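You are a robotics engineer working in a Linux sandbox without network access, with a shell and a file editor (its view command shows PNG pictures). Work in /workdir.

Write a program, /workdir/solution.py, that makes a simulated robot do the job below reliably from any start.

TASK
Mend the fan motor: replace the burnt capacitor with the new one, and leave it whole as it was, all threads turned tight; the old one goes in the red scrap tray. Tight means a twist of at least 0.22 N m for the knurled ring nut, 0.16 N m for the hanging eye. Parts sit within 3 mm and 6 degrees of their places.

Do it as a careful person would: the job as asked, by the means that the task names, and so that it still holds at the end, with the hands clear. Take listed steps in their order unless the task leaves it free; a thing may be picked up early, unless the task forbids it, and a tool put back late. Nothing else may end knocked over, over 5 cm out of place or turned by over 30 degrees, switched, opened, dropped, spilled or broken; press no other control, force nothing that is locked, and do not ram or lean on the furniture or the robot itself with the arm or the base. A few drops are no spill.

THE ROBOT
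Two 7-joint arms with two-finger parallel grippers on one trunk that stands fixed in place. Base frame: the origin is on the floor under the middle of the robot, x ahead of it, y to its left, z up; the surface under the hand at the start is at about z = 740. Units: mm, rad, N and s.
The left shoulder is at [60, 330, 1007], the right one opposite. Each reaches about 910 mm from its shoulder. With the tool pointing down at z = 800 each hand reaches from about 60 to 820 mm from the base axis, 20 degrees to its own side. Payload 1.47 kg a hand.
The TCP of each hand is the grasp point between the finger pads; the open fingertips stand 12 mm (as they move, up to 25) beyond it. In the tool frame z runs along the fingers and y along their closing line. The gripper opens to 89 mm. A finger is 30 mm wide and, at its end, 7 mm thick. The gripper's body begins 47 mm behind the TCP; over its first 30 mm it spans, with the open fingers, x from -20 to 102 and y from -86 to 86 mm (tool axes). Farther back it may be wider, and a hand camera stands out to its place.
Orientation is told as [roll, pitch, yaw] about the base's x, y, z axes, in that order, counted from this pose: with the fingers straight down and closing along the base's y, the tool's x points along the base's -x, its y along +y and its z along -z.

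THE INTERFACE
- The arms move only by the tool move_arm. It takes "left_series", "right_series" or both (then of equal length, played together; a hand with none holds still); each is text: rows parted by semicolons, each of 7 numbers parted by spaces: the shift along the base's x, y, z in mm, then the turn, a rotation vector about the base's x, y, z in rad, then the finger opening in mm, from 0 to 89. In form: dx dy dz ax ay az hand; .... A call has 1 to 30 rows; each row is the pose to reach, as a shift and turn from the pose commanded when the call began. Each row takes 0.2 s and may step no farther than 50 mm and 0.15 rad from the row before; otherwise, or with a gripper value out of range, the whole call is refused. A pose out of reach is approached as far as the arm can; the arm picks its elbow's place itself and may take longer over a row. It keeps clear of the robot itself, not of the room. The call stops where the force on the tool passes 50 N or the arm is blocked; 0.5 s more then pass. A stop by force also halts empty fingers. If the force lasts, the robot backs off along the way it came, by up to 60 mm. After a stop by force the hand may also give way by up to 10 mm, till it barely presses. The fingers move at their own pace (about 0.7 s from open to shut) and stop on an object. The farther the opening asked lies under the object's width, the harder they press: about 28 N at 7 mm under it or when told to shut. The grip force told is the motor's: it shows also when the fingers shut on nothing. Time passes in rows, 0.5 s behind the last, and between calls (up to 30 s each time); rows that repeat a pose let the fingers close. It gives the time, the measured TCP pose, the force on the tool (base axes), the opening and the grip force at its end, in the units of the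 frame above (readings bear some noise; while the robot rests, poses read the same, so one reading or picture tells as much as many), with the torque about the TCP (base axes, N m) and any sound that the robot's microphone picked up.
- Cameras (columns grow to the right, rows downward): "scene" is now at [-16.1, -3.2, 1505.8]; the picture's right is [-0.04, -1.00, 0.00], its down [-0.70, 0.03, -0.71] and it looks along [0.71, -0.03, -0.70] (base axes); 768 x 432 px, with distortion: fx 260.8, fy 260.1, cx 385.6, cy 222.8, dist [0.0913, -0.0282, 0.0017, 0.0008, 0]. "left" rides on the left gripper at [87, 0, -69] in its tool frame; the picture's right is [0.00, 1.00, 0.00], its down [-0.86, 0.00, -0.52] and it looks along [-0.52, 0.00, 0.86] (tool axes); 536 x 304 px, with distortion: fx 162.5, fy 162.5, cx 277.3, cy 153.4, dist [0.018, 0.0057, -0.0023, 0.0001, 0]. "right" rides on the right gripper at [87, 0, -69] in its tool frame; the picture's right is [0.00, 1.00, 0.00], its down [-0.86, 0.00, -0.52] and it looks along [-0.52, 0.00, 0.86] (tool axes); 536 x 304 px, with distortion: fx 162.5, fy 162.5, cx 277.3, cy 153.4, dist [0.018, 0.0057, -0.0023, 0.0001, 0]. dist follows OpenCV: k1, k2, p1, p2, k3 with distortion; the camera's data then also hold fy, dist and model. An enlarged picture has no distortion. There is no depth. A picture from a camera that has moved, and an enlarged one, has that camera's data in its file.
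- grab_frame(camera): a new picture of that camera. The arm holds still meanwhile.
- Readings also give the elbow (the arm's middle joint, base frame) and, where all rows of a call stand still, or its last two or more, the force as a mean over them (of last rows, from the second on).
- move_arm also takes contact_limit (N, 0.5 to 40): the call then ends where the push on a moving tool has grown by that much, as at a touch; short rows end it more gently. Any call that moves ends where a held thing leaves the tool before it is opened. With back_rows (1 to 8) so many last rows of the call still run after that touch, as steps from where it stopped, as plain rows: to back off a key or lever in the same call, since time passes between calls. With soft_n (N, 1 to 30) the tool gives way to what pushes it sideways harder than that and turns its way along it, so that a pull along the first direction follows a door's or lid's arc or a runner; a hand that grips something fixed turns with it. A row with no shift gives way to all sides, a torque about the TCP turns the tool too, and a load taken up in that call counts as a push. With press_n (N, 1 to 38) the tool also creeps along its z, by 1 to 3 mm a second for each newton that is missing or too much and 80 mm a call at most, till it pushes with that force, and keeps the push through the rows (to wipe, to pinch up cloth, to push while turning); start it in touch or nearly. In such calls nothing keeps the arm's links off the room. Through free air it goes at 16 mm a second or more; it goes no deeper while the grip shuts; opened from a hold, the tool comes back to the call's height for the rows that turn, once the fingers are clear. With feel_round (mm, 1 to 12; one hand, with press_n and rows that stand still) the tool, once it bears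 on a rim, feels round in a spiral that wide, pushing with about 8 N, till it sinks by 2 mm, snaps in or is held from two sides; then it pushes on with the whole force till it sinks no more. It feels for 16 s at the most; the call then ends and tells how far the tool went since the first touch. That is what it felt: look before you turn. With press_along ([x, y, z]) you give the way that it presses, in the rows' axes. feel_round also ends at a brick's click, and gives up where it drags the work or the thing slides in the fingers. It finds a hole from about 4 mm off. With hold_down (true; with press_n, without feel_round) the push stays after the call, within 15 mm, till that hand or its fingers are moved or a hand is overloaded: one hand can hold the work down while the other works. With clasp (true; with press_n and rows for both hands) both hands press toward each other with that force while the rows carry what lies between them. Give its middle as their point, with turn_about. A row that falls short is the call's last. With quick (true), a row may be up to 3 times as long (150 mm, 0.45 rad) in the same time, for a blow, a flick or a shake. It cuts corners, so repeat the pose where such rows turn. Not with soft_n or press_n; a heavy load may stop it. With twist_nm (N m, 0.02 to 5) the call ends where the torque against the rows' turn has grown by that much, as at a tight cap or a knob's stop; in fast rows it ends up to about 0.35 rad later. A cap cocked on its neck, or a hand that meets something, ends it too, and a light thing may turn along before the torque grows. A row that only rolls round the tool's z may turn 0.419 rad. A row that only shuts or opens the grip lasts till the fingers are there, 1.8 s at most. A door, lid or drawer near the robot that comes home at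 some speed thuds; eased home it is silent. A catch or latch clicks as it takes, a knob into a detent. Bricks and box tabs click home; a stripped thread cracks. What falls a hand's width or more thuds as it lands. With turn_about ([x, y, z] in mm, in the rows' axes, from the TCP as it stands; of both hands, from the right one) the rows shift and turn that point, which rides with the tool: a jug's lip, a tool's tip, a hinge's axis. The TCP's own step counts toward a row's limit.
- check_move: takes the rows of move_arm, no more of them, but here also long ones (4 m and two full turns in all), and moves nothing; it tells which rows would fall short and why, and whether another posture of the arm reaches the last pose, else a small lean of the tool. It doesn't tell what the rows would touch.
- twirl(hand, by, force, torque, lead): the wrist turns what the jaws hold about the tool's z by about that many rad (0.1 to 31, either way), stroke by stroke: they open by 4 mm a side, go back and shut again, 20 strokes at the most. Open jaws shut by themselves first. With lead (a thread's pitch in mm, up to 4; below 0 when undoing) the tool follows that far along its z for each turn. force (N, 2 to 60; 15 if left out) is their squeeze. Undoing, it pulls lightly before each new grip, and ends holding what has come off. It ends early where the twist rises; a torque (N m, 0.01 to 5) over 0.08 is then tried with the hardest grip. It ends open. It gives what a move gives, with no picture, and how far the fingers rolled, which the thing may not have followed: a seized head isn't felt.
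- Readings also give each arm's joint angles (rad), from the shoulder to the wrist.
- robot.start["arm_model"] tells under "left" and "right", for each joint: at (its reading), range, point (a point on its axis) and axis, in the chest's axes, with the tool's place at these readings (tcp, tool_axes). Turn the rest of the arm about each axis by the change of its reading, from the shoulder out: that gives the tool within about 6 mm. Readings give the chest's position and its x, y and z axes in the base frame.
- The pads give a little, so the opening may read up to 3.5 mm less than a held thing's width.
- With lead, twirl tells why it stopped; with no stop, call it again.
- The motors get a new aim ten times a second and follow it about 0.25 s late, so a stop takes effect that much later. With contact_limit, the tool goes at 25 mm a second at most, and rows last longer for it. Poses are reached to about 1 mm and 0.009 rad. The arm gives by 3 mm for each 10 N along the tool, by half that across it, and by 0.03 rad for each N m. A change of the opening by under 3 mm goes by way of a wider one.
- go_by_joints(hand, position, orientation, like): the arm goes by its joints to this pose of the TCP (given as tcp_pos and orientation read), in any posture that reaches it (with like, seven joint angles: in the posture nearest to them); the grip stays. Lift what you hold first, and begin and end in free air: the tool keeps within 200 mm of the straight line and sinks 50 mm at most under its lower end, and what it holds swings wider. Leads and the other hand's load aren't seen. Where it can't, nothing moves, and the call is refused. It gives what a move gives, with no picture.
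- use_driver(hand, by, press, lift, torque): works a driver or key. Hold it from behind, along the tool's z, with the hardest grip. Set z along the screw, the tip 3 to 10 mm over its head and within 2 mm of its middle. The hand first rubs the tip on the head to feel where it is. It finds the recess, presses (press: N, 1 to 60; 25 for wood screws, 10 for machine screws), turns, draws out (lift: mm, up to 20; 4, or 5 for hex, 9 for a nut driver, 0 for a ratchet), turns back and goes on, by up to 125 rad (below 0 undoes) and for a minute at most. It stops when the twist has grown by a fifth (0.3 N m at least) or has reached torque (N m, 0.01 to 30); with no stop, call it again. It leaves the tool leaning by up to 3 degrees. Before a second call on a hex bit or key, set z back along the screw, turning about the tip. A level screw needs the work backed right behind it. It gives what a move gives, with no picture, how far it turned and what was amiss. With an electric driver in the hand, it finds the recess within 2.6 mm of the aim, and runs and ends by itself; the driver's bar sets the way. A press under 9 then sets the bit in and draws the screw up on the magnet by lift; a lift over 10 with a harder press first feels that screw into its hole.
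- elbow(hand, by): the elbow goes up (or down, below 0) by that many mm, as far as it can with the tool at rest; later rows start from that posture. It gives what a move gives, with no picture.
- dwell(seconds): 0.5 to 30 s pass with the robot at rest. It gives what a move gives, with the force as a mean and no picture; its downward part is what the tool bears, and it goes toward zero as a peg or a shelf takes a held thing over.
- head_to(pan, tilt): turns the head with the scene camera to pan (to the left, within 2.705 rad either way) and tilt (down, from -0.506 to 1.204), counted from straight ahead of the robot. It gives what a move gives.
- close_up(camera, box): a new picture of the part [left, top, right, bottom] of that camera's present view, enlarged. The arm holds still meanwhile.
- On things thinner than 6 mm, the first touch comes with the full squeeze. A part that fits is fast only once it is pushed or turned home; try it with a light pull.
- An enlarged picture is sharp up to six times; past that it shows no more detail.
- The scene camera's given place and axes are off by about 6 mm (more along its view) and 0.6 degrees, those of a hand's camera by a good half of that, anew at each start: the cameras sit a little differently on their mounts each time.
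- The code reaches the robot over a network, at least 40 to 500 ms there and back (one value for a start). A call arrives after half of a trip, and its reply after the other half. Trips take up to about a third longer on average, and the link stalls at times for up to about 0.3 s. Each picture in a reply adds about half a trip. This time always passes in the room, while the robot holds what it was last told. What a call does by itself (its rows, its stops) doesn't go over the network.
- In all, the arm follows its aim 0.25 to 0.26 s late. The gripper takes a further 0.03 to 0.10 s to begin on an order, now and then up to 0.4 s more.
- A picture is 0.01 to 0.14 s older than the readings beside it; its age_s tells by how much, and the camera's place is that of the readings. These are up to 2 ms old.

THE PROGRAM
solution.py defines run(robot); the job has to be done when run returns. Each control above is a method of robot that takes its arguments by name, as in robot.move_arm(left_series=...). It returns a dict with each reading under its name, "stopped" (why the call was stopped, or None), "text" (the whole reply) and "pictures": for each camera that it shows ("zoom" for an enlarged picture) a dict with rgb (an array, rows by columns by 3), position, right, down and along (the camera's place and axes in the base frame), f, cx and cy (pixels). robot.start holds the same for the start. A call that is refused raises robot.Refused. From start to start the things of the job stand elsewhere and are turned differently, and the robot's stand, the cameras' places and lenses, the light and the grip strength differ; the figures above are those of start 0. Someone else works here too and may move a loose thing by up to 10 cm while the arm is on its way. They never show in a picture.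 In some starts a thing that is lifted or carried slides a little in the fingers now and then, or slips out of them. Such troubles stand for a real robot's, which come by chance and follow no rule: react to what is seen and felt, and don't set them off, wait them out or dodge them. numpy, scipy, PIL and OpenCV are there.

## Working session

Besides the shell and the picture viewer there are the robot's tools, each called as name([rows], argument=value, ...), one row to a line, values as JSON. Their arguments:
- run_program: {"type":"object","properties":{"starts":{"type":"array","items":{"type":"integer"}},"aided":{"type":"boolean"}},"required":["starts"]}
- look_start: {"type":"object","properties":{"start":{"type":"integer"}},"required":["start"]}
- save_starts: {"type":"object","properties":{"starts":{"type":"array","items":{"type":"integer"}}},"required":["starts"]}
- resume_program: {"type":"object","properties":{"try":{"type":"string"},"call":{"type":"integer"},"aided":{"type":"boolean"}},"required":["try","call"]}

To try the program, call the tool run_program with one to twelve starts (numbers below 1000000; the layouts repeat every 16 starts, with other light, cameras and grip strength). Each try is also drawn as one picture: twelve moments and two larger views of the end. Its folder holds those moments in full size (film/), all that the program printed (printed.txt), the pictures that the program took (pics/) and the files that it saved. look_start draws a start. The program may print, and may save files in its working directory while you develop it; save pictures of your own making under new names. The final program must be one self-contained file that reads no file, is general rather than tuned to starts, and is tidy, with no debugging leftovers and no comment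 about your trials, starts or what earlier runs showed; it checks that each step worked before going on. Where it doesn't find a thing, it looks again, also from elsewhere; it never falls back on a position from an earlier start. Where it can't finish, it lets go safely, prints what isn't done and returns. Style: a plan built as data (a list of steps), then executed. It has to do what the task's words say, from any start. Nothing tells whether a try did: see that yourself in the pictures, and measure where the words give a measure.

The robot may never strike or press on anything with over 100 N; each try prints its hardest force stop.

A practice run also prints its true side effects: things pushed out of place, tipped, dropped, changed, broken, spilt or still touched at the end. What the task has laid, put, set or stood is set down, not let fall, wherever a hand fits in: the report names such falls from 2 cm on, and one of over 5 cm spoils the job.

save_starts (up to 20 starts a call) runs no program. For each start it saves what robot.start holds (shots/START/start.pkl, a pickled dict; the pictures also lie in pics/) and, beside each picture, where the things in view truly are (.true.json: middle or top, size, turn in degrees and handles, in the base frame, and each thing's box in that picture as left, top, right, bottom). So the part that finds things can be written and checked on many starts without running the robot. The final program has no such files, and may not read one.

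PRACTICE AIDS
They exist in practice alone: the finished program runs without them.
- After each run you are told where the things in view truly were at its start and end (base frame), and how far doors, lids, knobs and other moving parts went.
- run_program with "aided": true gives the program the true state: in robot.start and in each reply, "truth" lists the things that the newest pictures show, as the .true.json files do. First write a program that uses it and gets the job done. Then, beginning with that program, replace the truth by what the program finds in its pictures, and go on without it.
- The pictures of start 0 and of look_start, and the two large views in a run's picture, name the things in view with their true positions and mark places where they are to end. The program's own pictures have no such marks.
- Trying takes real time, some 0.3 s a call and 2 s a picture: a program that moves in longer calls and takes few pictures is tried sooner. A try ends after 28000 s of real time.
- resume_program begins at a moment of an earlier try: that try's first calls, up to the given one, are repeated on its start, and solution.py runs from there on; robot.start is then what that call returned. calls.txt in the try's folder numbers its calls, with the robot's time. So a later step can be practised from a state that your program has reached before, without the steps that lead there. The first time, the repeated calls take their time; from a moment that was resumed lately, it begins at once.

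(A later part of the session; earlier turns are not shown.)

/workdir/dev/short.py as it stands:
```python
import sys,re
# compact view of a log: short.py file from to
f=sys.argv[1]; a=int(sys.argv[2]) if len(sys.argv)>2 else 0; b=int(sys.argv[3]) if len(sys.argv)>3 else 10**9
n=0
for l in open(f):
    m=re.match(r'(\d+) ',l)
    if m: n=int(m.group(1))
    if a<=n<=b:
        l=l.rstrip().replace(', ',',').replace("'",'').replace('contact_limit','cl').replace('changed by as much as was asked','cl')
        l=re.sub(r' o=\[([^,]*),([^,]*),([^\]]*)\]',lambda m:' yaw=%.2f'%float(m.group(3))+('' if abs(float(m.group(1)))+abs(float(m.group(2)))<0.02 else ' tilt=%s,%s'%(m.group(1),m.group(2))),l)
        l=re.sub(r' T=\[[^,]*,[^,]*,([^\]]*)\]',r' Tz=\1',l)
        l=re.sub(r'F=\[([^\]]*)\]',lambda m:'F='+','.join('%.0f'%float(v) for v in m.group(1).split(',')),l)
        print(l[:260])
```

```bash
cd /workdir && grep '^   #' runs/018_start2/log.txt | cut -c1-220 | head -50; python3 dev/short.py runs/018_start2/log.txt 19 44 | cut -c1-200
```

```text
   # ===== survey
   # SIGHT new capacitor [[679.0, -109.0, 754.0]] lt 0 at [685.0, -113.0, 754.0]
   # SIGHT scrap tray [[506.0, -205.0, 755.0]] -501.0, 200.0, -740.0] yaw -87
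   # ===== measure_motor
   # TOP hanging eye 0.1 snapped False
   # ===== note_eye
   # EYE ERR [0.2, -0.2, -0.4] yaw 0 true tilt 0 at [600.0, 50.0, 920.0]
   # ===== search new capacitor
   # PRINT Trouble: the left hand did not get to its goal.
   # FIT new capacitor 2 views [684.6, -112.8, 740.1] tilt 0 levels [740.0] score 2.10 o 0.84 f 0.65 GOOD ERR [-0.4, 0.2, 0.1] yaw -0 true tilt 0 at [685.0, -113.0, 754.0] cpu 4.2
   # ===== search scrap tray
   # FIT scrap tray 2 views [500.4, -200.2, 740.1] tilt 0 levels [740.0] score 3.71 o 0.90 f 0.92 GOOD ERR [-0.6, -0.2, 0.1] yaw 0 cpu 2.2
   # ===== put_aside hanging eye
   # SET hanging eye [404.0, 56.0, 740.1] yaw 1.14
   # ===== put_aside ring nut
   # SET ring nut [548.0, 248.0, 740.1] yaw -2.64
   # ===== put_aside canopy
   # SET canopy [372.0, 200.0, 740.1] yaw -0.00
   # ===== see_socket
   # ===== put_aside clip
   # SET clip [404.0, -56.0, 740.1] yaw -0.00
   # ===== scrap
   # FIT scrap tray 2 views [502.2, -199.9, 740.1] tilt 0 levels [740.0] score 2.36 o 0.71 f 0.80 GOOD ERR [1.2, 0.1, 0.1] yaw 0 cpu 1.9
   # SET burnt capacitor [502.3, -199.8, 744.2] yaw 1.52
   # FIT burnt capacitor 2 views [502.6, -199.9, 744.1] tilt 0 levels [744.0] score 1.42 o 0.56 f 0.84 GOOD ERR [0.6, 0.1, 0.1] yaw -1 true tilt 0 at [502.0, -200.0, 758.0] cpu 2.6
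   # ===== mount new capacitor
   # PRINT Trouble: the fingers cannot get at the new capacitor.
   # FIT new capacitor 2 views [684.5, -112.8, 740.1] tilt 0 levels [740.0] score 2.37 o 0.95 f 0.69 GOOD ERR [-0.5, 0.2, 0.1] yaw -0 true tilt 0 at [685.0, -113.0, 754.0] cpu 4.3
   # PRINT Trouble: the fingers cannot get at the new capacitor.
   # FIT new capacitor 2 views [683.4, -113.3, 740.1] tilt 0 levels [740.0] score 1.79 o 0.74 f 0.64 GOOD ERR [-1.6, -0.3, 0.1] yaw -0 true tilt 0 at [685.0, -113.0, 754.0] cpu 5.4
   # PRINT Trouble: the fingers cannot get at the new capacitor.
   # FIT new capacitor 2 views [682.9, -115.6, 740.1] tilt 0 levels [740.0] score 1.43 o 0.65 f 0.61 GOOD ERR [-2.1, -2.6, 0.1] yaw -0 true tilt 0 at [685.0, -113.0, 754.0] cpu 4.9
   # PRINT Trouble: the fingers cannot get at the new capacitor.
   # FIT new capacitor 2 views [684.1, -112.7, 740.1] tilt 0 levels [740.0] score 1.68 o 0.71 f 0.62 GOOD ERR [-0.9, 0.3, 0.1] yaw -0 true tilt 0 at [685.0, -113.0, 754.0] cpu 4.2
   # PRINT Trouble: the fingers cannot get at the new capacitor.
   # FIT new capacitor 2 views [684.7, -112.2, 740.1] tilt 0 levels [740.0] score 2.45 o 1.01 f 0.69 GOOD ERR [-0.3, 0.8, 0.1] yaw 0 true tilt 0 at [685.0, -113.0, 754.0] cpu 4.3
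   # PRINT Trouble: the fingers cannot get at the new capacitor.
   # FIT new capacitor 2 views [684.7, -112.5, 740.1] tilt 0 levels [740.0] score 2.41 o 0.97 f 0.69 GOOD ERR [-0.3, 0.5, 0.1] yaw -0 true tilt 0 at [685.0, -113.0, 754.0] cpu 4.8
   # PRINT Trouble: the fingers cannot get at the new capacitor.
   # ===== rest
   # PRINT Not done: plug in the new capacitor; push on the clip; put on the canopy; screw on the ring nut and tighten it; screw on the hanging eye and tighten it.
19 t=34.8 l [8: 17.6 31.4 0.9 -0.191 0.248 -0.795 89] p=[561.3,68.3,981.1] yaw=0.27 F=0,1,0 Tz=-0.03 op=88.9 j7=-2.22
20 close_up  {camera: left,box: [167,77,352,182]}
21 t=36.7 l [2: 38.9 -18.5 3.17 0.0026 -0.0047 -0.266 89] p=[598.9,50.7,984.1] yaw=-0.01 F=-0,-1,0 Tz=-0.01 op=88.9 j7=-2.46
22 t=38.2 l [1: 0 0 0 0 0 0 0] p=[599.2,50.6,984.8] yaw=0.00 F=0,-1,0 Tz=-0.02 op=0.0 j7=-2.45
23 t=40.5 l [10: -0 -0 -24 0 0 0 0]{cl: 4.0} p=[600.2,51.6,969.6] yaw=0.00 F=-0,-0,-1 Tz=-0.01 op=0.0 j7=-2.44 STOP row 8 cl; the c
24 t=42.4 l [6: 0 0 0 0 0 0 0]{press_n: 4.0} p=[600.3,51.4,969.4] yaw=0.00 F=-1,1,4 Tz=0.05 op=0.0 j7=-2.44
25 t=43.6 l [2: 0 0 20 0 0 0 0] p=[599.5,50.4,987.0] yaw=0.00 F=-1,0,-0 Tz=-0.01 op=0.0 j7=-2.45
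   # TOP hanging eye 0.1 snapped False
   # ===== note_eye
26 t=47.9 l [17: 2.17 -3.1 11.5 -0.0021 -0.0046 2.3 89] p=[603.4,47.8,999.4] yaw=2.30 F=0,-0,1 Tz=0.02 op=88.7 j7=-0.27
27 close_up  {camera: left,box: [211,116,343,191]}
28 t=51.4 l [12: -5.77 0.55 -0.87 -0.0032 0.0025 -1.6 89] p=[596.9,49.1,997.9] yaw=0.69 F=-0,-0,-0 Tz=-0.01 op=88.7 j7=-1.80
29 close_up  {camera: left,box: [205,114,341,191]}
   # EYE ERR [0.2,-0.2,-0.4] yaw 0 true tilt 0 at [600.0,50.0,920.0]
   # ===== search new capacitor
30 t=54.4 l [5: 25.3 -51.8 -20.3 -0.0889 0.0604 0.559 89] p=[622.9,-3.2,978.8] yaw=1.26 tilt=-0.002,0.107 F=-1,1,0 Tz=0.01 op=88.7 j7=-1.25
31 t=56.9 l [9: 46.4 -95.7 -122 -0.198 -0.0395 1.03 89] p=[670.3,-99.4,855.6] yaw=2.29 tilt=-0.002,0.297 F=-1,0,1 Tz=-0.01 op=88.7 j7=-0.19
32 close_up  {camera: left,box: [221,121,332,184]}
33 t=58.3 l [2: -3.23 -1.62 10.7 0.0447 0.0318 -0.212 89] p=[666.5,-99.6,865.0] yaw=2.08 tilt=0.004,0.244 F=0,1,-1 Tz=0.02 op=88.7 j7=-0.41
34 t=59.7 l [3: -3.47 -3.45 2.02 0.0674 0.0208 -0.264 89] p=[661.9,-103.8,867.4] yaw=1.81 tilt=-0.005,0.177 F=-1,1,0 Tz=-0.04 op=88.7 j7=-0.67
35 t=60.8 l [15: -23.9 -11.8 -18.6 0.404 -0.257 -1.62 89] p=[658.3,-104.0,864.9] yaw=1.66 tilt=-0.007,0.136 F=-1,0,0 Tz=0.01 op=88.7 j7=-0.83
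   # PRINT Trouble: the left hand did not get to its goal.
36 t=63.8 l [11: -0.334 -6.45 -9.12 -0.109 -0.0888 1.28 89] p=[657.7,-109.2,856.4] yaw=2.94 tilt=0.001,0.265 F=0,0,-1 Tz=0.0 op=88.7 j7=0.54
37 t=64.9 l [2: 0.214 -2.26 -15.7 -0.0009 -0.0228 0.2 89] p=[658.8,-112.0,840.6] yaw=3.13 tilt=0.001,0.288 F=1,0,0 Tz=0.0 op=88.7 j7=0.76
38 t=65.8 l [1: -0.917 -0.067 -13.2 0.0016 -0.0119 0.125 89] p=[658.8,-110.6,827.6] yaw=-3.02 tilt=-0.002,0.304 F=0,-0,-1 Tz=0.01 op=88.7 j7=0.91
39 close_up  {camera: left,box: [192,102,365,200]}
40 t=67.2 l [1: 0.818 2.04 13.9 0.0009 -0.0123 -0.0803 89] p=[658.1,-109.4,841.2] yaw=-3.10 tilt=-0.003,0.311 F=-0,0,1 Tz=-0.02 op=88.7 j7=0.83
41 t=70.6 l [13: 17.1 39.5 78.7 -0.177 -0.195 -1.52 89] p=[677.0,-71.9,920.9] yaw=1.65 tilt=-0.005,0.557 F=0,-1,-0 Tz=-0.01 op=88.7 j7=-1.02
42 close_up  {camera: left,box: [223,124,335,187]}
   # FIT new capacitor 2 views [684.6,-112.8,740.1] tilt 0 levels [740.0] score 2.10 o 0.84 f 0.65 GOOD ERR [-0.4,0.2,0.1] yaw -0 true tilt 0 at [685.0,-113.0,754.0] cpu 4.2
   # ===== search scrap tray
43 t=79.0 l [14: -176 -134 -28.2 0.179 0.224 1.59 89] p=[497.4,-203.4,892.0] yaw=-3.02 tilt=0.0,0.299 F=-1,0,-0 Tz=0.01 op=88.7 j7=1.20
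44 close_up  {camera: left,box: [149,70,408,217]}
```

```bash
cd /workdir; ls; wc -l src/* dev/*.py; cat build.sh; cat src/00* 2>/dev/null; cat src/10_motion.py src/20_parts.py
```

```text
build.sh
dev
pics
runs
shots
solution.py
src
start0
   248 src/10_motion.py
   116 src/20_parts.py
   169 src/30_sight.py
   127 src/35_match.py
   153 src/40_bench.py
    83 src/50_mover.py
   182 src/55_finder.py
   170 src/60_handler.py
   204 src/70_job.py
    48 src/80_plan.py
    55 dev/aided.py
   112 dev/base.py
    51 dev/cal.py
    24 dev/cal2.py
    21 dev/cal3.py
    38 dev/ds.py
    17 dev/e1.py
    92 dev/e10.py
    28 dev/e11.py
    18 dev/e2.py
    24 dev/e3.py
    19 dev/e4.py
    42 dev/e5.py
    39 dev/e6.py
    54 dev/e7.py
    71 dev/e8.py
    47 dev/e9.py
    54 dev/log.py
    20 dev/mont.py
   120 dev/motion_old.py
    21 dev/rec.py
    13 dev/short.py
    18 dev/t_chart.py
    19 dev/t_col.py
    34 dev/t_col2.py
    14 dev/t_eye.py
    33 dev/t_fit.py
    22 dev/t_held.py
    25 dev/t_shape.py
    42 dev/watch.py
  2687 total
#!/bin/bash
# build.sh [dev files...]: concatenates the sources and the given dev files into solution.py
cd /workdir; cat src/*.py "$@" > solution.py; python3 -m pyflakes solution.py 2>/dev/null | grep -v "LOG\|redefinition"; python3 -c "import ast;ast.parse(open('solution.py').read())"; wc -l solution.py
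"""Replaces the burnt capacitor of a fan motor and puts the motor together again.

The plan at the end of the file lists the steps. Units are mm, rad and N, in the robot's base frame.
"""
import itertools
import math
from dataclasses import dataclass
from functools import cache, cached_property

import cv2
import numpy as np
from scipy.optimize import least_squares, minimize
from scipy.spatial.transform import Rotation

X, Y, UP = np.eye(3)
TOOL_DOWN = np.diag([-1.0, 1.0, -1.0])
ROUND = math.pi / 12
SWINGS = sorted(np.arange(-6, 6) * 2 * ROUND, key=abs)
ROLL_LIMIT = 2.75  # of the wrist, to either side
STRETCH_LIMIT = 630.0


class Trouble(Exception):
    """A step did not work out."""


class Dropped(Trouble):
    """A part has left the fingers."""

    def __init__(self, part, pose):
        super().__init__(f"the {part.name} slipped out of the fingers")
        self.part, self.pose = part, pose


# ---------------------------------------------------------------- geometry

def wrap(angle):
    return (angle + math.pi) % (2 * math.pi) - math.pi


def turn(vector):
    return Rotation.from_rotvec(vector).as_matrix()


def turn_vector(axes):
    return Rotation.from_matrix(axes).as_rotvec()


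def rot_z(angle):
    return turn([0.0, 0.0, angle])


def rot_y(angle):
    return turn([0.0, angle, 0.0])


def unit(vector):
    return np.asarray(vector, float) / np.linalg.norm(vector)


def level_distance(a, b):
    return np.linalg.norm(a[..., :2] - b[..., :2], axis=-1)


@dataclass(frozen=True, eq=False)
class Pose:
    """A place with three axes (the columns of a rotation matrix)."""
    pos: np.ndarray
    axes: np.ndarray

    def __matmul__(self, other):
        return Pose(self.carry(other.pos), self.axes @ other.axes)

    def inverse(self):
        return Pose(-self.axes.T @ self.pos, self.axes.T)

    def carry(self, points):
        return np.asarray(points, float) @ self.axes.T + self.pos

    def shifted(self, delta):
        return Pose(self.pos + delta, self.axes)

    def spun(self, angle):
        return Pose(self.pos, rot_z(angle) @ self.axes)

    @property
    def yaw(self):
        return math.atan2(-self.axes[0, 1], self.axes[1, 1])


def upright(pos, yaw=0.0):
    return Pose(np.array(pos, float), rot_z(yaw))


def tool_pose(pos, yaw, lean=0.0):
    """The tool pointing down, turned by yaw; a positive lean raises the camera side."""
    return Pose(np.array(pos, float), rot_z(yaw) @ rot_y(lean) @ TOOL_DOWN)


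# ---------------------------------------------------------------- the arms

def fingertip(opening):
    """How far the fingertips stand beyond the TCP at an opening."""
    return float(np.interp(opening, [0, 10, 25, 40, 55, 70, 89], [24.3, 25.2, 25.3, 24.2, 22.1, 18.9, 12.5]))


@cache
def hand_points(*openings):
    """Points on the outline of the fingers, the gripper's body and the wrist, in the tool frame."""
    fingers = [(x, side * (opening / 2 + out), fingertip(opening) - back)
               for opening in openings for x in (-15, -5, 5, 15) for side in (-1, 1)
               for out, back in ((0, 0), (8, 0), (17, 18), (26, 33), (34, 48))]
    body = [(x, y, -47) for x in (-20, 0, 20) for y in np.linspace(-86, 86, 9)]
    camera = [(x, y, z) for x in (40, 60, 80, 102) for y in (-40, -20, 0, 20, 40) for z in (-47, -90)]
    wrist = [(r * math.cos(a), r * math.sin(a), z) for r, z in ((52, -100), (62, -170), (62, -250))
             for a in np.arange(16) * math.pi / 8]
    return np.array(fingers + body + camera + wrist, float)


class Hand:
    """One arm: its latest readings, its moves and what it holds."""

    def __init__(self, robot, side):
        self.robot, self.side = robot, side
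        self.sign = 1.0 if side == "left" else -1.0
        self.shoulder = np.array([60.0, 330.0 * self.sign, 1007.0])
        self.load, self.hold, self.load_width = None, None, 0.0
        self.snapped = False  # whether a catch was heard since the last grip
        self.missed = []      # poses that the arm did not get to
        self.read(robot.start)
        self.grip = min(self.opening, 89.0)

    def read(self, reply):
        side = self.side
        self.pos = np.array(reply[side + "_tcp_pos"], float)
        self.pose = Pose(self.pos, Rotation.from_euler("xyz", reply[side + "_orientation"]).as_matrix() @ TOOL_DOWN)
        self.opening = reply[side + "_opening"]
        self.twist = reply[side + "_ft_torque"][2]
        self.wrist_roll = self.sign * reply[side + "_joint angles"][6]
        self.stopped = reply["stopped"]
        self.snapped |= "snap" in reply["text"]

    def bearing(self, pos):
        return math.atan2(pos[1] - self.shoulder[1], pos[0] - self.shoulder[0])

    def roll_for(self, pose):
        """The wrist's roll at a pose: 0 with the camera facing away from the shoulder."""
        return wrap(pose.yaw - self.bearing(pose.pos) - math.pi + 0.25 * self.sign) - 0.25 * self.sign

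    def swing_to(self, goal):
        """The turn about the vertical that takes the tool to a pose with the wrist within its range."""
        roll = self.wrist_roll + wrap(self.roll_for(self.pose) - self.wrist_roll)
        return self.roll_for(goal) - roll + wrap(self.bearing(goal.pos) - self.bearing(self.pos))

    def stretch_for(self, pose):
        """The distance from the shoulder to the wrist joint at a pose."""
        wrist = pose.carry([0, 0, -247]) - self.shoulder
        along = wrist @ pose.axes[:, 2]
        return math.hypot(along, np.linalg.norm(wrist - along * pose.axes[:, 2]) - 76)

    def reaches(self, pose):
        if any(level_distance(pose.pos, miss.pos) < 40 and np.abs(pose.axes - miss.axes).max() < 0.2 for miss in self.missed):
            return False
        return 210 < self.stretch_for(pose) < STRETCH_LIMIT and -3.15 < self.sign * self.roll_for(pose) < 2.6

    def expect(self, goal):
        """Checks that the tool is about at a pose."""
        if np.linalg.norm(goal.pos - self.pos) > 12 or np.abs(goal.axes - self.pose.axes).max() > 0.1:
            self.missed.append(goal)
            raise Trouble(f"the {self.side} hand did not get to its goal")

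    def rest_pose(self):
        pos = self.shoulder + [210, 210 * self.sign, 143]
        return tool_pose(pos, self.bearing(pos) + math.pi + np.clip(self.wrist_roll, -2.0, 2.0))

    def outline(self):
        """Points on the hand and on what it holds, in the tool frame."""
        points = hand_points(round(self.opening), round(self.opening if self.load else self.grip))
        return np.vstack([points, self.hold.carry(self.load.points)]) if self.load else points

    def play(self, rows, **options):
        text = "; ".join(" ".join(f"{value:.4f}" for value in [*row, self.grip]) for row in rows)
        try:
            self.read(self.robot.move_arm(**{self.side + "_series": text}, **options))
        except self.robot.Refused as refusal:
            raise Trouble(f"a move of the {self.side} arm was refused: {refusal}")
        if self.load and self.opening < max(0.5 * self.load_width, self.load_width - 9):
            part, self.load = self.load, None
            raise Dropped(part, self.pose @ self.hold)

    def stay(self, rows=1, **options):
        self.play([[0.0] * 6] * rows, **options)

    def set_grip(self, opening):
        self.grip = opening
        self.stay()

    def shift(self, delta, step=40.0, **options):
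        count = min(max(1, math.ceil(np.linalg.norm(delta) / step)), 30)
        self.play([[*(delta * k / count), 0, 0, 0] for k in range(1, count + 1)], **options)

    def roll(self, angle, rise=0.0, step=0.41, rest=0, **options):
        count = max(1, math.ceil(abs(angle) / step))
        rows = [[0, 0, rise * k / count, 0, 0, angle * k / count] for k in range(1, count + 1)]
        self.play(rows + rows[-1:] * rest, **options)

    def way_to(self, goal, swing):
        """The straight way to a pose, turning by about the swing, as a function of 0..1; and the angle turned."""
        start = self.pose
        swing += wrap(goal.yaw - start.yaw - swing)
        tilt = turn_vector(rot_z(-swing) @ goal.axes @ start.axes.T)

        def way(t):
            return Pose(start.pos + t * (goal.pos - start.pos), rot_z(swing * t) @ turn(tilt * t) @ start.axes)
        return way, abs(swing) + np.linalg.norm(tilt)

    def go(self, goal, swing=0.0, step=45.0, **options):
        """Moves straight to a pose; tells whether it got there."""
        for _ in range(4):
            way, angle = self.way_to(goal, swing)
            count = max(1, math.ceil(np.linalg.norm(goal.pos - self.pos) / step), math.ceil(angle / 0.14))
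            poses = [way(k / count) for k in range(1, min(count, 20 if angle > 2.8 else 30) + 1)]
            self.play([[*(p.pos - self.pos), *turn_vector(p.axes @ self.pose.axes.T)] for p in poses], **options)
            if self.stopped or len(poses) == count:
                break
            swing *= 1 - len(poses) / count
        return not self.stopped and np.linalg.norm(goal.pos - self.pos) < 10

    def settle(self, goal, within=0.5, tries=3):
        """Takes out the small error that a move leaves."""
        self.expect(goal)
        for _ in range(tries):
            error, twist = goal.pos - self.pos, turn_vector(goal.axes @ self.pose.axes.T)
            if np.abs(error / [1, 1, 1.5]).max() < within and np.abs(twist).max() < 0.012:
                break
            self.play([[*(0.8 * error), *(0.8 * twist)]])

    def lower(self, depth, force=4.0):
        """Goes down till something is felt; tells whether it was."""
        end = self.pos[2] - depth
        self.shift(-depth * UP, step=2.5, contact_limit=force)
        return bool(self.stopped) or self.pos[2] > end + 3

    def comes_up(self):
        """Tries a light pull; tells whether the held part follows."""
        height = self.pos[2]
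        self.shift(6 * UP, step=2, contact_limit=6)
        return self.pos[2] > height + 3


# ---------------------------------------------------------------- the things

def block(x, y, z):
    return np.array(list(itertools.product(x, y, z)), float)


def turned(*profile):
    """A round body about z, from (radius, height) pairs."""
    angles = np.arange(32) * math.pi / 16
    return np.array([(r * math.cos(a), r * math.sin(a), z) for r, z in profile for a in angles])


def ring(radius, wire, height):
    """A ring in the x-z plane, as a chain of convex pieces."""
    section = turned((wire, 0.0))[::2] + [radius, 0, 0]
    sections = [section @ rot_y(a).T + height * UP for a in np.arange(17) * math.pi / 8]
    return [np.vstack(pair) for pair in zip(sections, sections[1:])]


def ball(middle, radius):
    return np.asarray(middle) + radius * np.vstack([np.eye(3), -np.eye(3)])


def diameters(height, width):
    return tuple((height, rot_z(angle) @ Y, width) for angle in np.arange(12) * math.pi / 12)


@dataclass(frozen=True, eq=False)
class Part:
    """A loose thing. Its frame: origin in the middle of its foot, z up, y along the fingers' closing line."""
    name: str
    pieces: list         # its shape, as convex clouds of points
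    tint: str
    period: float        # the turn about z after which it is the same again
    toppled: tuple = ()  # the turns about x and y (degrees) by which it can lie otherwise than upright
    pinches: tuple = ()  # where fingers can hold it: height, closing line, width; the first is used on the motor
    grip: float = 0.0    # on the motor: the TCP over its foot,
    opening: float = 0.0  # and the opening of the fingers round it
    seat: tuple = ()     # its foot on the motor: from the shaft, and over the table
    way_out: tuple = ()  # from the seat: toward the shoulder, and up
    push: float = 5.0    # the force that brings it down there
    pitch: float = 0.0   # of its thread,
    thread: float = 0.0  # and how far over the seat that begins
    tight: float = 0.0   # N m

    @cached_property
    def points(self):
        return np.vstack(self.pieces)

    @cached_property
    def height(self):
        return self.points[:, 2].max()

    @cached_property
    def middle(self):
        return self.height / 2 * UP

    @cached_property
    def radius(self):
        return np.linalg.norm(self.points - self.middle, axis=1).max()

    @cached_property
    def size(self):
        return np.prod(np.ptp(self.points, axis=0)) ** (1 / 3)

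    @property
    def width(self):
        return self.pinches[0][2]

    def resting(self, axes, place):
        """Its pose with these axes when it rests with its middle over a place."""
        return Pose(place - [*(axes @ self.middle)[:2], (self.points @ axes[2]).min()], axes)

    def ways_to_rest(self, place):
        """Poses in which it may rest at a place, in steps of 15 degrees."""
        poses = [self.resting(rot_z(yaw), place) for yaw in np.arange(0, self.period - 0.01, ROUND)]
        for angles in self.toppled:
            axes = turn(np.radians([*angles, 0]))
            poses += [self.resting(rot_z(yaw) @ axes, place) for yaw in np.arange(24) * ROUND]
        return poses


CAPACITOR = dict(pieces=[block((-9, 9), (-19, 19), (0, 28))], pinches=((16, Y, 38), (16, X, 18), (14, UP, 28)),
                 grip=35, opening=54, seat=(-31, 66), way_out=((0, 24),), push=18.0)
EYE = Part("hanging eye", [turned((11, 0), (11, 16)), *ring(15, 4, 32)], "steel", math.pi,
           toppled=((102, 0),), pinches=((32, Y, 8), (32, X, 38)),
           grip=46, opening=55, seat=(0, 154), way_out=((0, 26),), pitch=1.25, thread=4.5, tight=0.16)
NUT = Part("ring nut", [turned((18, 0), (18, 12))], "brass", ROUND,
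           toppled=((0, 90),), pinches=diameters(6, 36) + ((6, UP, 12),),
           grip=25.7, opening=52, seat=(0, 138), way_out=((0, 42),), pitch=1.5, thread=9.0, tight=0.22)
CANOPY = Part("canopy", [turned((59.5, 0), (59.5, 28), (52, 44), (20, 58)), turned((19.75, 50), (19.75, 76))], "cream", ROUND,
              toppled=((0, 90), (0, 135)), pinches=diameters(68, 39.5),
              grip=83, opening=58, seat=(0, 62), way_out=((0, 50), (30, 88), (32, 120)))
CLIP = Part("clip", [block((-6, 6), (-26, 26), (29, 32)), block((-6, 6), (-26, -23.3), (0, 32)),
                     block((-6, 6), (23.3, 26), (0, 32))], "orange", math.pi,
            toppled=((0, 90), (0, 180), (90, 0)), pinches=((20, Y, 52), (30, X, 12)),
            grip=36, opening=66, seat=(-31, 66), way_out=((0, 42),), push=18.0)
OLD = Part("burnt capacitor", tint="burnt", period=math.pi, toppled=((0, 90), (90, 0)), **CAPACITOR)
NEW = Part("new capacitor", tint="blue", period=2 * math.pi, toppled=((0, 90), (90, 0), (0, 180)), **CAPACITOR)
TRAY = Part("scrap tray", [block((-47, 47), (-62, 62), (0, 4)),
                           *(block((45 * side, 50 * side), (-60, 60), (2, 30)) for side in (-1, 1)),
                           *(block((-45, 45), (60 * side, 65 * side), (2, 30)) for side in (-1, 1))], "red", math.pi)

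# Patches on the new capacitor's top: the middle and the ends of the large line of print, and the blanks beside the small one.
PRINT = [block(np.linspace(*x, 6), np.outer((-1, 1), np.linspace(*y, 8)).ravel(), (28,))[None]
         for x, y in (((0, 6), (0, 11)), ((2, 6), (12, 15.5)), ((-6, -2), (12, 15.5)))]

BOARD_HEIGHT, HOUSING_HEIGHT, TRAY_FLOOR = 13.0, 62.0, 4.0
BOARD = [block((-100, 100), (-110, 110), (0, BOARD_HEIGHT)), block((-12, 12), (-128, 128), (0, 8))]
HOUSING = [turned((91, 0), (91, HOUSING_HEIGHT)),
           *(block((80, 110), (-17, 17), (0, 34)) @ rot_z(k * 2 * math.pi / 3) for k in range(3))]
FITTINGS = [turned((9, 0), (9, 168)), block((-44, -18), (-23, 23), (0, 74))]  # the shaft and the socket
VENT_COUNT, VENT_RADIUS = 24, 67.5
LEAFLET_SLOPE, LEAFLET_HEIGHT = 2.8, 270.0
```

```bash
cd /workdir; cat src/30_sight.py src/35_match.py
```

```text
# ---------------------------------------------------------------- seeing

def ramp(value, low, high):
    return np.clip((value - low) / (high - low), 0.0, 1.0)


def band(value, low, high, soft):
    return np.minimum(ramp(value, low - soft, low + soft), ramp(value, high + soft, high - soft))


# Each tint as a membership of 0..1, from log(R/G), log(B/G) and log(brightness), all relative to the table's grey.
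TINTS = {
    "grey": lambda r, b, v: band(r, -0.14, 0.10, 0.02) * band(b, -0.12, 0.10, 0.02) * ramp(v, -1.0, -0.8),
    "cream": lambda r, b, v: band(r - b, 0.085, 0.45, 0.03) * ramp(v, -0.5, -0.3),
    "wood": lambda r, b, v: band(r, 0.22, 0.55, 0.04) * band(b, -0.7, -0.2, 0.04),
    "blue": lambda r, b, v: ramp(b - r, 0.3, 0.7),
    "red": lambda r, b, v: ramp(r, 0.5, 0.8) * ramp(b, -0.45, -0.25),
    "orange": lambda r, b, v: ramp(r, 0.35, 0.6) * ramp(b, -0.3, -0.6),
    "brass": lambda r, b, v: band(r, -0.15, 0.42, 0.06) * ramp(b, -0.45, -0.8),
    "burnt": lambda r, b, v: band(r, 0.06, 0.62 + 0.25 * ramp(v, -0.4, -0.8), 0.05) * ramp(r - b, 0.15, 0.3) * ramp(v, 0.6, -0.4) ** 0.5,
    "steel": lambda r, b, v: band(r - b, -0.2, 0.45, 0.1),
    "black": lambda r, b, v: band(r - b, -0.25, 0.25, 0.05) * ramp(v, -0.6, -0.8),
}


def meet_level(camera, rays, z):
    """Where rays, in a camera's axes, come down to a height."""
    rays = rays @ camera.axes.T
    return camera.pos + rays * (z - camera.pos[2]) / np.minimum(rays[..., 2:], -1e-3)


class View:
    """A picture without distortion and the camera that took it."""

    def __init__(self, picture, pose, grey):
        self.rgb = picture["rgb"].astype(np.float32)
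        self.f, self.centre = picture["f"], np.array([picture["cx"], picture["cy"]])
        self.pose, self.pos, self.grey = pose, pose.pos, grey

    def shrunk(self, factor):
        rgb = cv2.resize(self.rgb, None, fx=factor, fy=factor, interpolation=cv2.INTER_AREA)
        cx, cy = (self.centre + 0.5) * factor - 0.5
        return View(dict(rgb=rgb, f=self.f * factor, cx=cx, cy=cy), self.pose, self.grey)

    def project(self, points):
        local = (np.asarray(points, float) - self.pos) @ self.pose.axes
        return local[..., :2] / np.maximum(local[..., 2:], 1.0) * self.f + self.centre

    def rays(self, pixels):
        flat = (np.asarray(pixels, float) - self.centre) / self.f
        return np.concatenate([flat, np.ones_like(flat[..., :1])], -1)

    def on_level(self, pixels, z):
        return meet_level(self.pose, self.rays(pixels), z)

    @cached_property
    def smooth(self):
        return cv2.GaussianBlur(self.rgb, (0, 0), 0.9)

    @cached_property
    def slopes(self):
        """The steepness of the colours, and its direction as the cosine and sine of the doubled angle."""
        logs = np.log(self.smooth + 25)
        dx, dy = cv2.Sobel(logs, -1, 1, 0) / 8, cv2.Sobel(logs, -1, 0, 1) / 8
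        power = (dx * dx + dy * dy).mean(2) + 1e-12
        return np.sqrt(power), (dx * dx - dy * dy).mean(2) / power, 2 * (dx * dy).mean(2) / power

    def tint(self, name, scale=1.0):
        """How much each pixel has a tint. Steel is told from the table by its sheen, which needs the pixels per mm."""
        red, green, blue = np.moveaxis(np.log((self.smooth + 4) / (self.grey + 4)), -1, 0)
        share = TINTS[name](red - green, blue - green, np.maximum(red, np.maximum(green, blue)))
        if name == "steel":
            sheen = cv2.morphologyEx(green, cv2.MORPH_GRADIENT, np.ones((2 * round(1.5 * scale) + 1,) * 2))
            share = share * (0.3 + 0.5 * ramp(sheen, 0.08, 0.25))
        return share.astype(np.float32)

    def sample(self, image, points):
        """What the image shows at a grid of points."""
        pixels = self.project(points).astype(np.float32)
        return cv2.remap(image, pixels[..., 0], pixels[..., 1], cv2.INTER_LINEAR)


def pose_of(picture):
    return Pose(np.array(picture["position"]), np.column_stack([picture["right"], picture["down"], picture["along"]]))


class Camera:
    """Takes enlarged pictures of places in the room. A hand's camera has an error on its mount, which can be calibrated."""

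    def __init__(self, robot, hand=None):
        self.robot, self.hand, self.name = robot, hand, hand.side if hand else "scene"
        self.whole = robot.start["pictures"][self.name]
        self.size = np.array(self.whole["rgb"].shape[1::-1])
        self.reading = pose_of(self.whole)
        self.mount = hand.pose.inverse() @ self.reading if hand else None
        self.error = upright([0, 0, 0])
        self.grey = np.full(3, 128.0, np.float32)

    def look(self, points=None):
        """A picture that takes in the points, or all that the camera sees."""
        low, high = np.zeros(2), self.size
        if points is not None:
            pixels = View(self.whole, self.hand.pose @ self.mount if self.hand else self.reading, self.grey).project(points)
            low, high = pixels.min(0), pixels.max(0)
        span = self.size * np.clip(((high - low) / self.size).max(), 1 / 6, 1)
        corner = np.clip((low + high - span) / 2, 0, self.size - span)
        box = [int(round(v)) for v in (*corner, *(corner + span))]
        picture = self.robot.close_up(camera=self.name, box=box)["pictures"]["zoom"]
        self.reading = pose_of(picture)
        if self.hand:
            self.reading = Pose(self.hand.pos + self.reading.axes @ (self.mount.pos @ self.mount.axes), self.reading.axes)
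        return View(picture, self.reading @ self.error, self.grey)

    def learn_grey(self, points, view=None):
        """Takes the table's colour from where a picture, or else the first one, shows these points of it."""
        view = view or View(self.whole, pose_of(self.whole), self.grey)
        pixels = np.round(view.project(points)).astype(int)
        pixels = pixels[((pixels >= 0) & (pixels < view.rgb.shape[1::-1])).all(1)]
        colours = view.rgb[pixels[:, 1], pixels[:, 0]]
        colours = colours[(np.ptp(colours, axis=1) < 0.25 * colours.max(1)) & (colours.max(1) > 55)]
        if len(colours) > 30:
            self.grey = view.grey = np.median(colours, axis=0)


def find_vents(view, near, level):
    """The rays to the motor's vents that are in full sight and the middle of their circle, or None."""
    light = cv2.GaussianBlur(view.rgb.mean(2), (0, 0), 0.5)
    dark = 1 - light / (1 + cv2.morphologyEx(cv2.GaussianBlur(light, (0, 0), 1), cv2.MORPH_CLOSE, np.ones((17, 17))))
    darkest = cv2.dilate(dark, np.ones((9, 9)))
    count, labels, stats, middles = cv2.connectedComponentsWithStats(np.uint8((dark > darkest / 2) & (darkest > 0.33)))
    lengths = np.zeros(count)
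    for k in range(1, count):
        if 12 <= stats[k, cv2.CC_STAT_AREA] <= 400:
            spot = view.on_level(np.argwhere(labels == k)[:, ::-1], level)[:, :2]
            narrow, long = np.sqrt(12 * np.abs(np.linalg.eigvalsh(np.cov(spot.T))))
            lengths[k] = long if 4.8 < long < 8.2 and 1.8 < narrow < 3.8 else 0
    pixels, lengths = middles[lengths > 0], lengths[lengths > 0]
    middles = near[:2] + np.array(list(itertools.product(range(-60, 61), repeat=2)))
    misses = np.abs(level_distance(view.on_level(pixels, level), middles[:, None]) - VENT_RADIUS)
    best = np.argmin(np.minimum(misses, 4).sum(1))
    vents = misses[best] < 3.5
    if vents.sum() < 7:
        return None
    return view.rays(pixels[vents & (lengths > 0.92 * np.median(lengths[vents]))]), middles[best]


def calibrate(camera, sightings, foot, doubt):
    """Fits the camera's error and the motor's pose to sightings (the camera's reading, the rays to vents).

    The doubt is that of the foot's height. The motor's yaw is told up to the vents' spacing.
    """
    def vents(x):
        error, jitters = Pose(x[3:6], turn(x[6:9])), x[9:].reshape(-1, 3)
        spots = np.vstack([meet_level(reading.shifted(jitter) @ error, rays, foot[2] + x[2] + HOUSING_HEIGHT)
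                           for (reading, rays), jitter in zip(sightings, jitters)])
        spots = (spots - foot - x[:3]) @ [1, 1j, 0]
        return np.abs(spots), np.exp(1j * VENT_COUNT * np.angle(spots))

    def misses(x):
        radii, phases = vents(x)
        return np.r_[(radii - VENT_RADIUS) / 0.15, np.angle(phases / phases.sum()) / VENT_COUNT * VENT_RADIUS / 0.15, x / doubts]
    doubts = np.array([30, 30, doubt] + [4] * 3 + [0.006] * 3 + [0.35] * 3 * len(sightings))
    fit = least_squares(misses, np.zeros(len(doubts)), loss="soft_l1", f_scale=2.0, x_scale=doubts)
    if np.median(np.abs(fit.fun)) > 2:
        raise Trouble("the views of the motor do not agree")
    camera.error = Pose(fit.x[3:6], turn(fit.x[6:9]))
    return upright(foot + fit.x[:3], np.angle(vents(fit.x)[1].sum()) / VENT_COUNT)


# ---------------------------------------------------------------- fitting shapes to pictures

FREE = np.diag([1, 1, 1, 0.04, 0.04, 0.04])  # steps of a pose: a shift, and a turn about the part's middle
ON_TABLE, SPIN = FREE[[0, 1, 5]], FREE[[5]]


@dataclass(frozen=True)
class Match:
    pose: Pose
    score: float
    outline: float  # the share of the outline that lies on edges
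    fill: float     # the share of the inside that has the part's colour

    @property
    def good(self):
        return self.outline > 0.42 and self.fill > 0.35 and self.outline + self.fill > 1.05


class Evidence:
    """What a picture says for a part: its colour inside a silhouette, and edges along the outline."""
    PAD = 200

    def __init__(self, view, part, near):
        self.view, self.part = view, part
        self.scale = view.f / np.linalg.norm(near - view.pos)
        self.size = self.scale * part.size
        steep, cosine, sine = view.slopes
        faint = max(0.008, 3 * np.percentile(steep, 30))
        ridge = (steep / cv2.dilate(steep, np.ones((5, 5)))) ** 2 * steep ** 2 / (steep ** 2 + faint ** 2)
        black = view.tint("black")
        seen = 1 - cv2.erode(black, np.ones((3, 3)))
        colour = (2 * view.tint(part.tint, self.scale) - 1) * (1 - black)
        layers = np.dstack([colour, ridge * cosine * seen, ridge * sine * seen, seen])
        self.layers = np.pad(layers.astype(np.float32), ((self.PAD,) * 2, (self.PAD,) * 2, (0, 0)))

    def template(self, pose):
        """The silhouette's corner in the layers, and the weights of its pixels."""
        outlines = [self.view.project(pose.carry(piece)) for piece in self.part.pieces]
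        corner = np.floor(np.vstack(outlines).min(0)).astype(int) - 3
        size = np.minimum(np.ceil(np.vstack(outlines).max(0)).astype(int) + 4 - corner, 600)
        mask = np.zeros(size[::-1] * 3, np.uint8)
        for outline in outlines:
            cv2.fillConvexPoly(mask, cv2.convexHull(np.int32(((outline - corner) * 3 + 1) * 8)), 255, shift=3)
        mask = cv2.GaussianBlur(cv2.resize(mask, tuple(size), interpolation=cv2.INTER_AREA) / np.float32(255), (3, 3), 0.6)
        dx, dy = cv2.Sobel(mask, -1, 1, 0) / 8, cv2.Sobel(mask, -1, 0, 1) / 8
        steep = np.hypot(dx, dy) + 1e-6
        edge = np.dstack([(dx * dx - dy * dy) / steep, 2 * dx * dy / steep, -0.2 * steep]) / np.float32(1.5 * self.size)
        return corner + self.PAD, np.dstack([mask / np.float32(self.size ** 2), edge])

    def window(self, corner, size):
        if (corner < 0).any() or (corner + size > self.layers.shape[1::-1]).any():
            return np.zeros((*size[::-1], 4), np.float32)
        return self.layers[corner[1]:corner[1] + size[1], corner[0]:corner[0] + size[0]]

    def judge(self, pose):
        """The score of a pose, and the shares of its outline and its inside that the picture bears out."""
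        corner, weights = self.template(pose)
        layers = self.window(corner, np.array(weights.shape[1::-1]))
        colour, cosine, sine, length = np.einsum("ijk,ijk->k", layers, weights)
        area = np.einsum("ij,ij", layers[..., 3], weights[..., 0])
        length = min(length, 0.5 * weights[..., 3].sum())
        return (colour + cosine + sine + length + self.lettering(pose), (cosine + sine) / (-3 * length),
                (1 + colour / max(area, 1e-6)) / 2)

    def lettering(self, pose):
        """How well the print on the new capacitor's top fits a pose."""
        if self.part is not NEW or pose.axes[:, 2] @ unit(self.view.pos - pose.carry(NEW.height * UP)) < 0.25:
            return 0.0
        colour = self.layers[self.PAD:, self.PAD:, 0]
        middle, ends, blank = ((1 - self.view.sample(colour, pose.carry(patch)).mean()) / 2 for patch in PRINT)
        return middle - 0.2 + ends - blank

    def slide(self, pose, reach):
        """Slides a pose on its level to where it fits best."""
        corner, weights = self.template(pose)
        span = min(int(reach * self.scale) + 1, self.PAD // 2)
        layers = self.window(corner - span, np.array(weights.shape[1::-1]) + 2 * span)
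        shift = np.array(cv2.minMaxLoc(cv2.matchTemplate(layers, weights, cv2.TM_CCORR))[3]) - span
        middle = pose.carry(self.part.middle)
        return pose.shifted(self.view.on_level(self.view.project(middle) + shift, middle[2]) - middle)


class Matcher:
    """Fits a part to one or more pictures."""

    def __init__(self, views, part, near):
        self.views, self.part = views, part
        self.fine = [Evidence(view, part, near) for view in views]
        self.coarse = [Evidence(e.view.shrunk(min(1.0, 40 / e.size)), part, near) for e in self.fine]

    def judge(self, pose, evidence=None):
        return Match(pose, *np.mean([e.judge(pose) for e in evidence or self.fine], axis=0))

    def climb(self, pose, moves, evidence):
        """The best match near a pose, by the allowed moves."""
        middle = pose.carry(self.part.middle)

        def moved(x):
            shift, swing = np.split(x @ moves * 2.5 / evidence[0].scale, 2)
            return Pose(middle + shift + turn(swing) @ (pose.pos - middle), turn(swing) @ pose.axes)
        simplex = np.vstack([np.zeros(len(moves)), np.eye(len(moves))]) - 1 / (len(moves) + 1)
        best = minimize(lambda x: 0.001 * x @ x - self.judge(moved(x), evidence).score, simplex[0], method="Nelder-Mead",
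                        options=dict(initial_simplex=simplex, xatol=0.08, fatol=1.0, maxfev=15 * len(moves) ** 2))
        return self.judge(moved(best.x), evidence)

    def fit(self, guesses, reach, moves=ON_TABLE):
        """The best match, from coarse to fine, starting from several guesses."""
        def best(matches, count):
            return sorted(matches, key=lambda match: -match.score)[:count]
        guesses = [self.coarse[0].slide(guess, reach) if reach else guess for guess in guesses]
        matches = best((self.judge(guess, self.coarse) for guess in guesses), 6)
        matches = best((self.climb(match.pose, moves, self.coarse) for match in matches), 3)
        return best((self.climb(match.pose, moves, self.fine) for match in matches), 1)[0]

    def fit_resting(self, places):
        """The best match of the part resting near one of the places: upright, toppled, or else leaning on something."""
        guesses = [pose for place in places for pose in self.part.ways_to_rest(np.array(place))]
        match = self.fit([pose for pose in guesses if pose.axes[2, 2] > 0.99], 35)
        if self.part.toppled:
            toppled = self.fit([pose for pose in guesses if pose.axes[2, 2] <= 0.99], 35)
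            match = toppled if toppled.score > match.score + 0.1 * abs(match.score) else match
            if len(self.views) > 1 and len(places) > 1:
                leaning = self.climb(match.pose, FREE, self.fine)
                match = leaning if leaning.score > match.score + 0.2 * abs(match.score) else match
        return match
```

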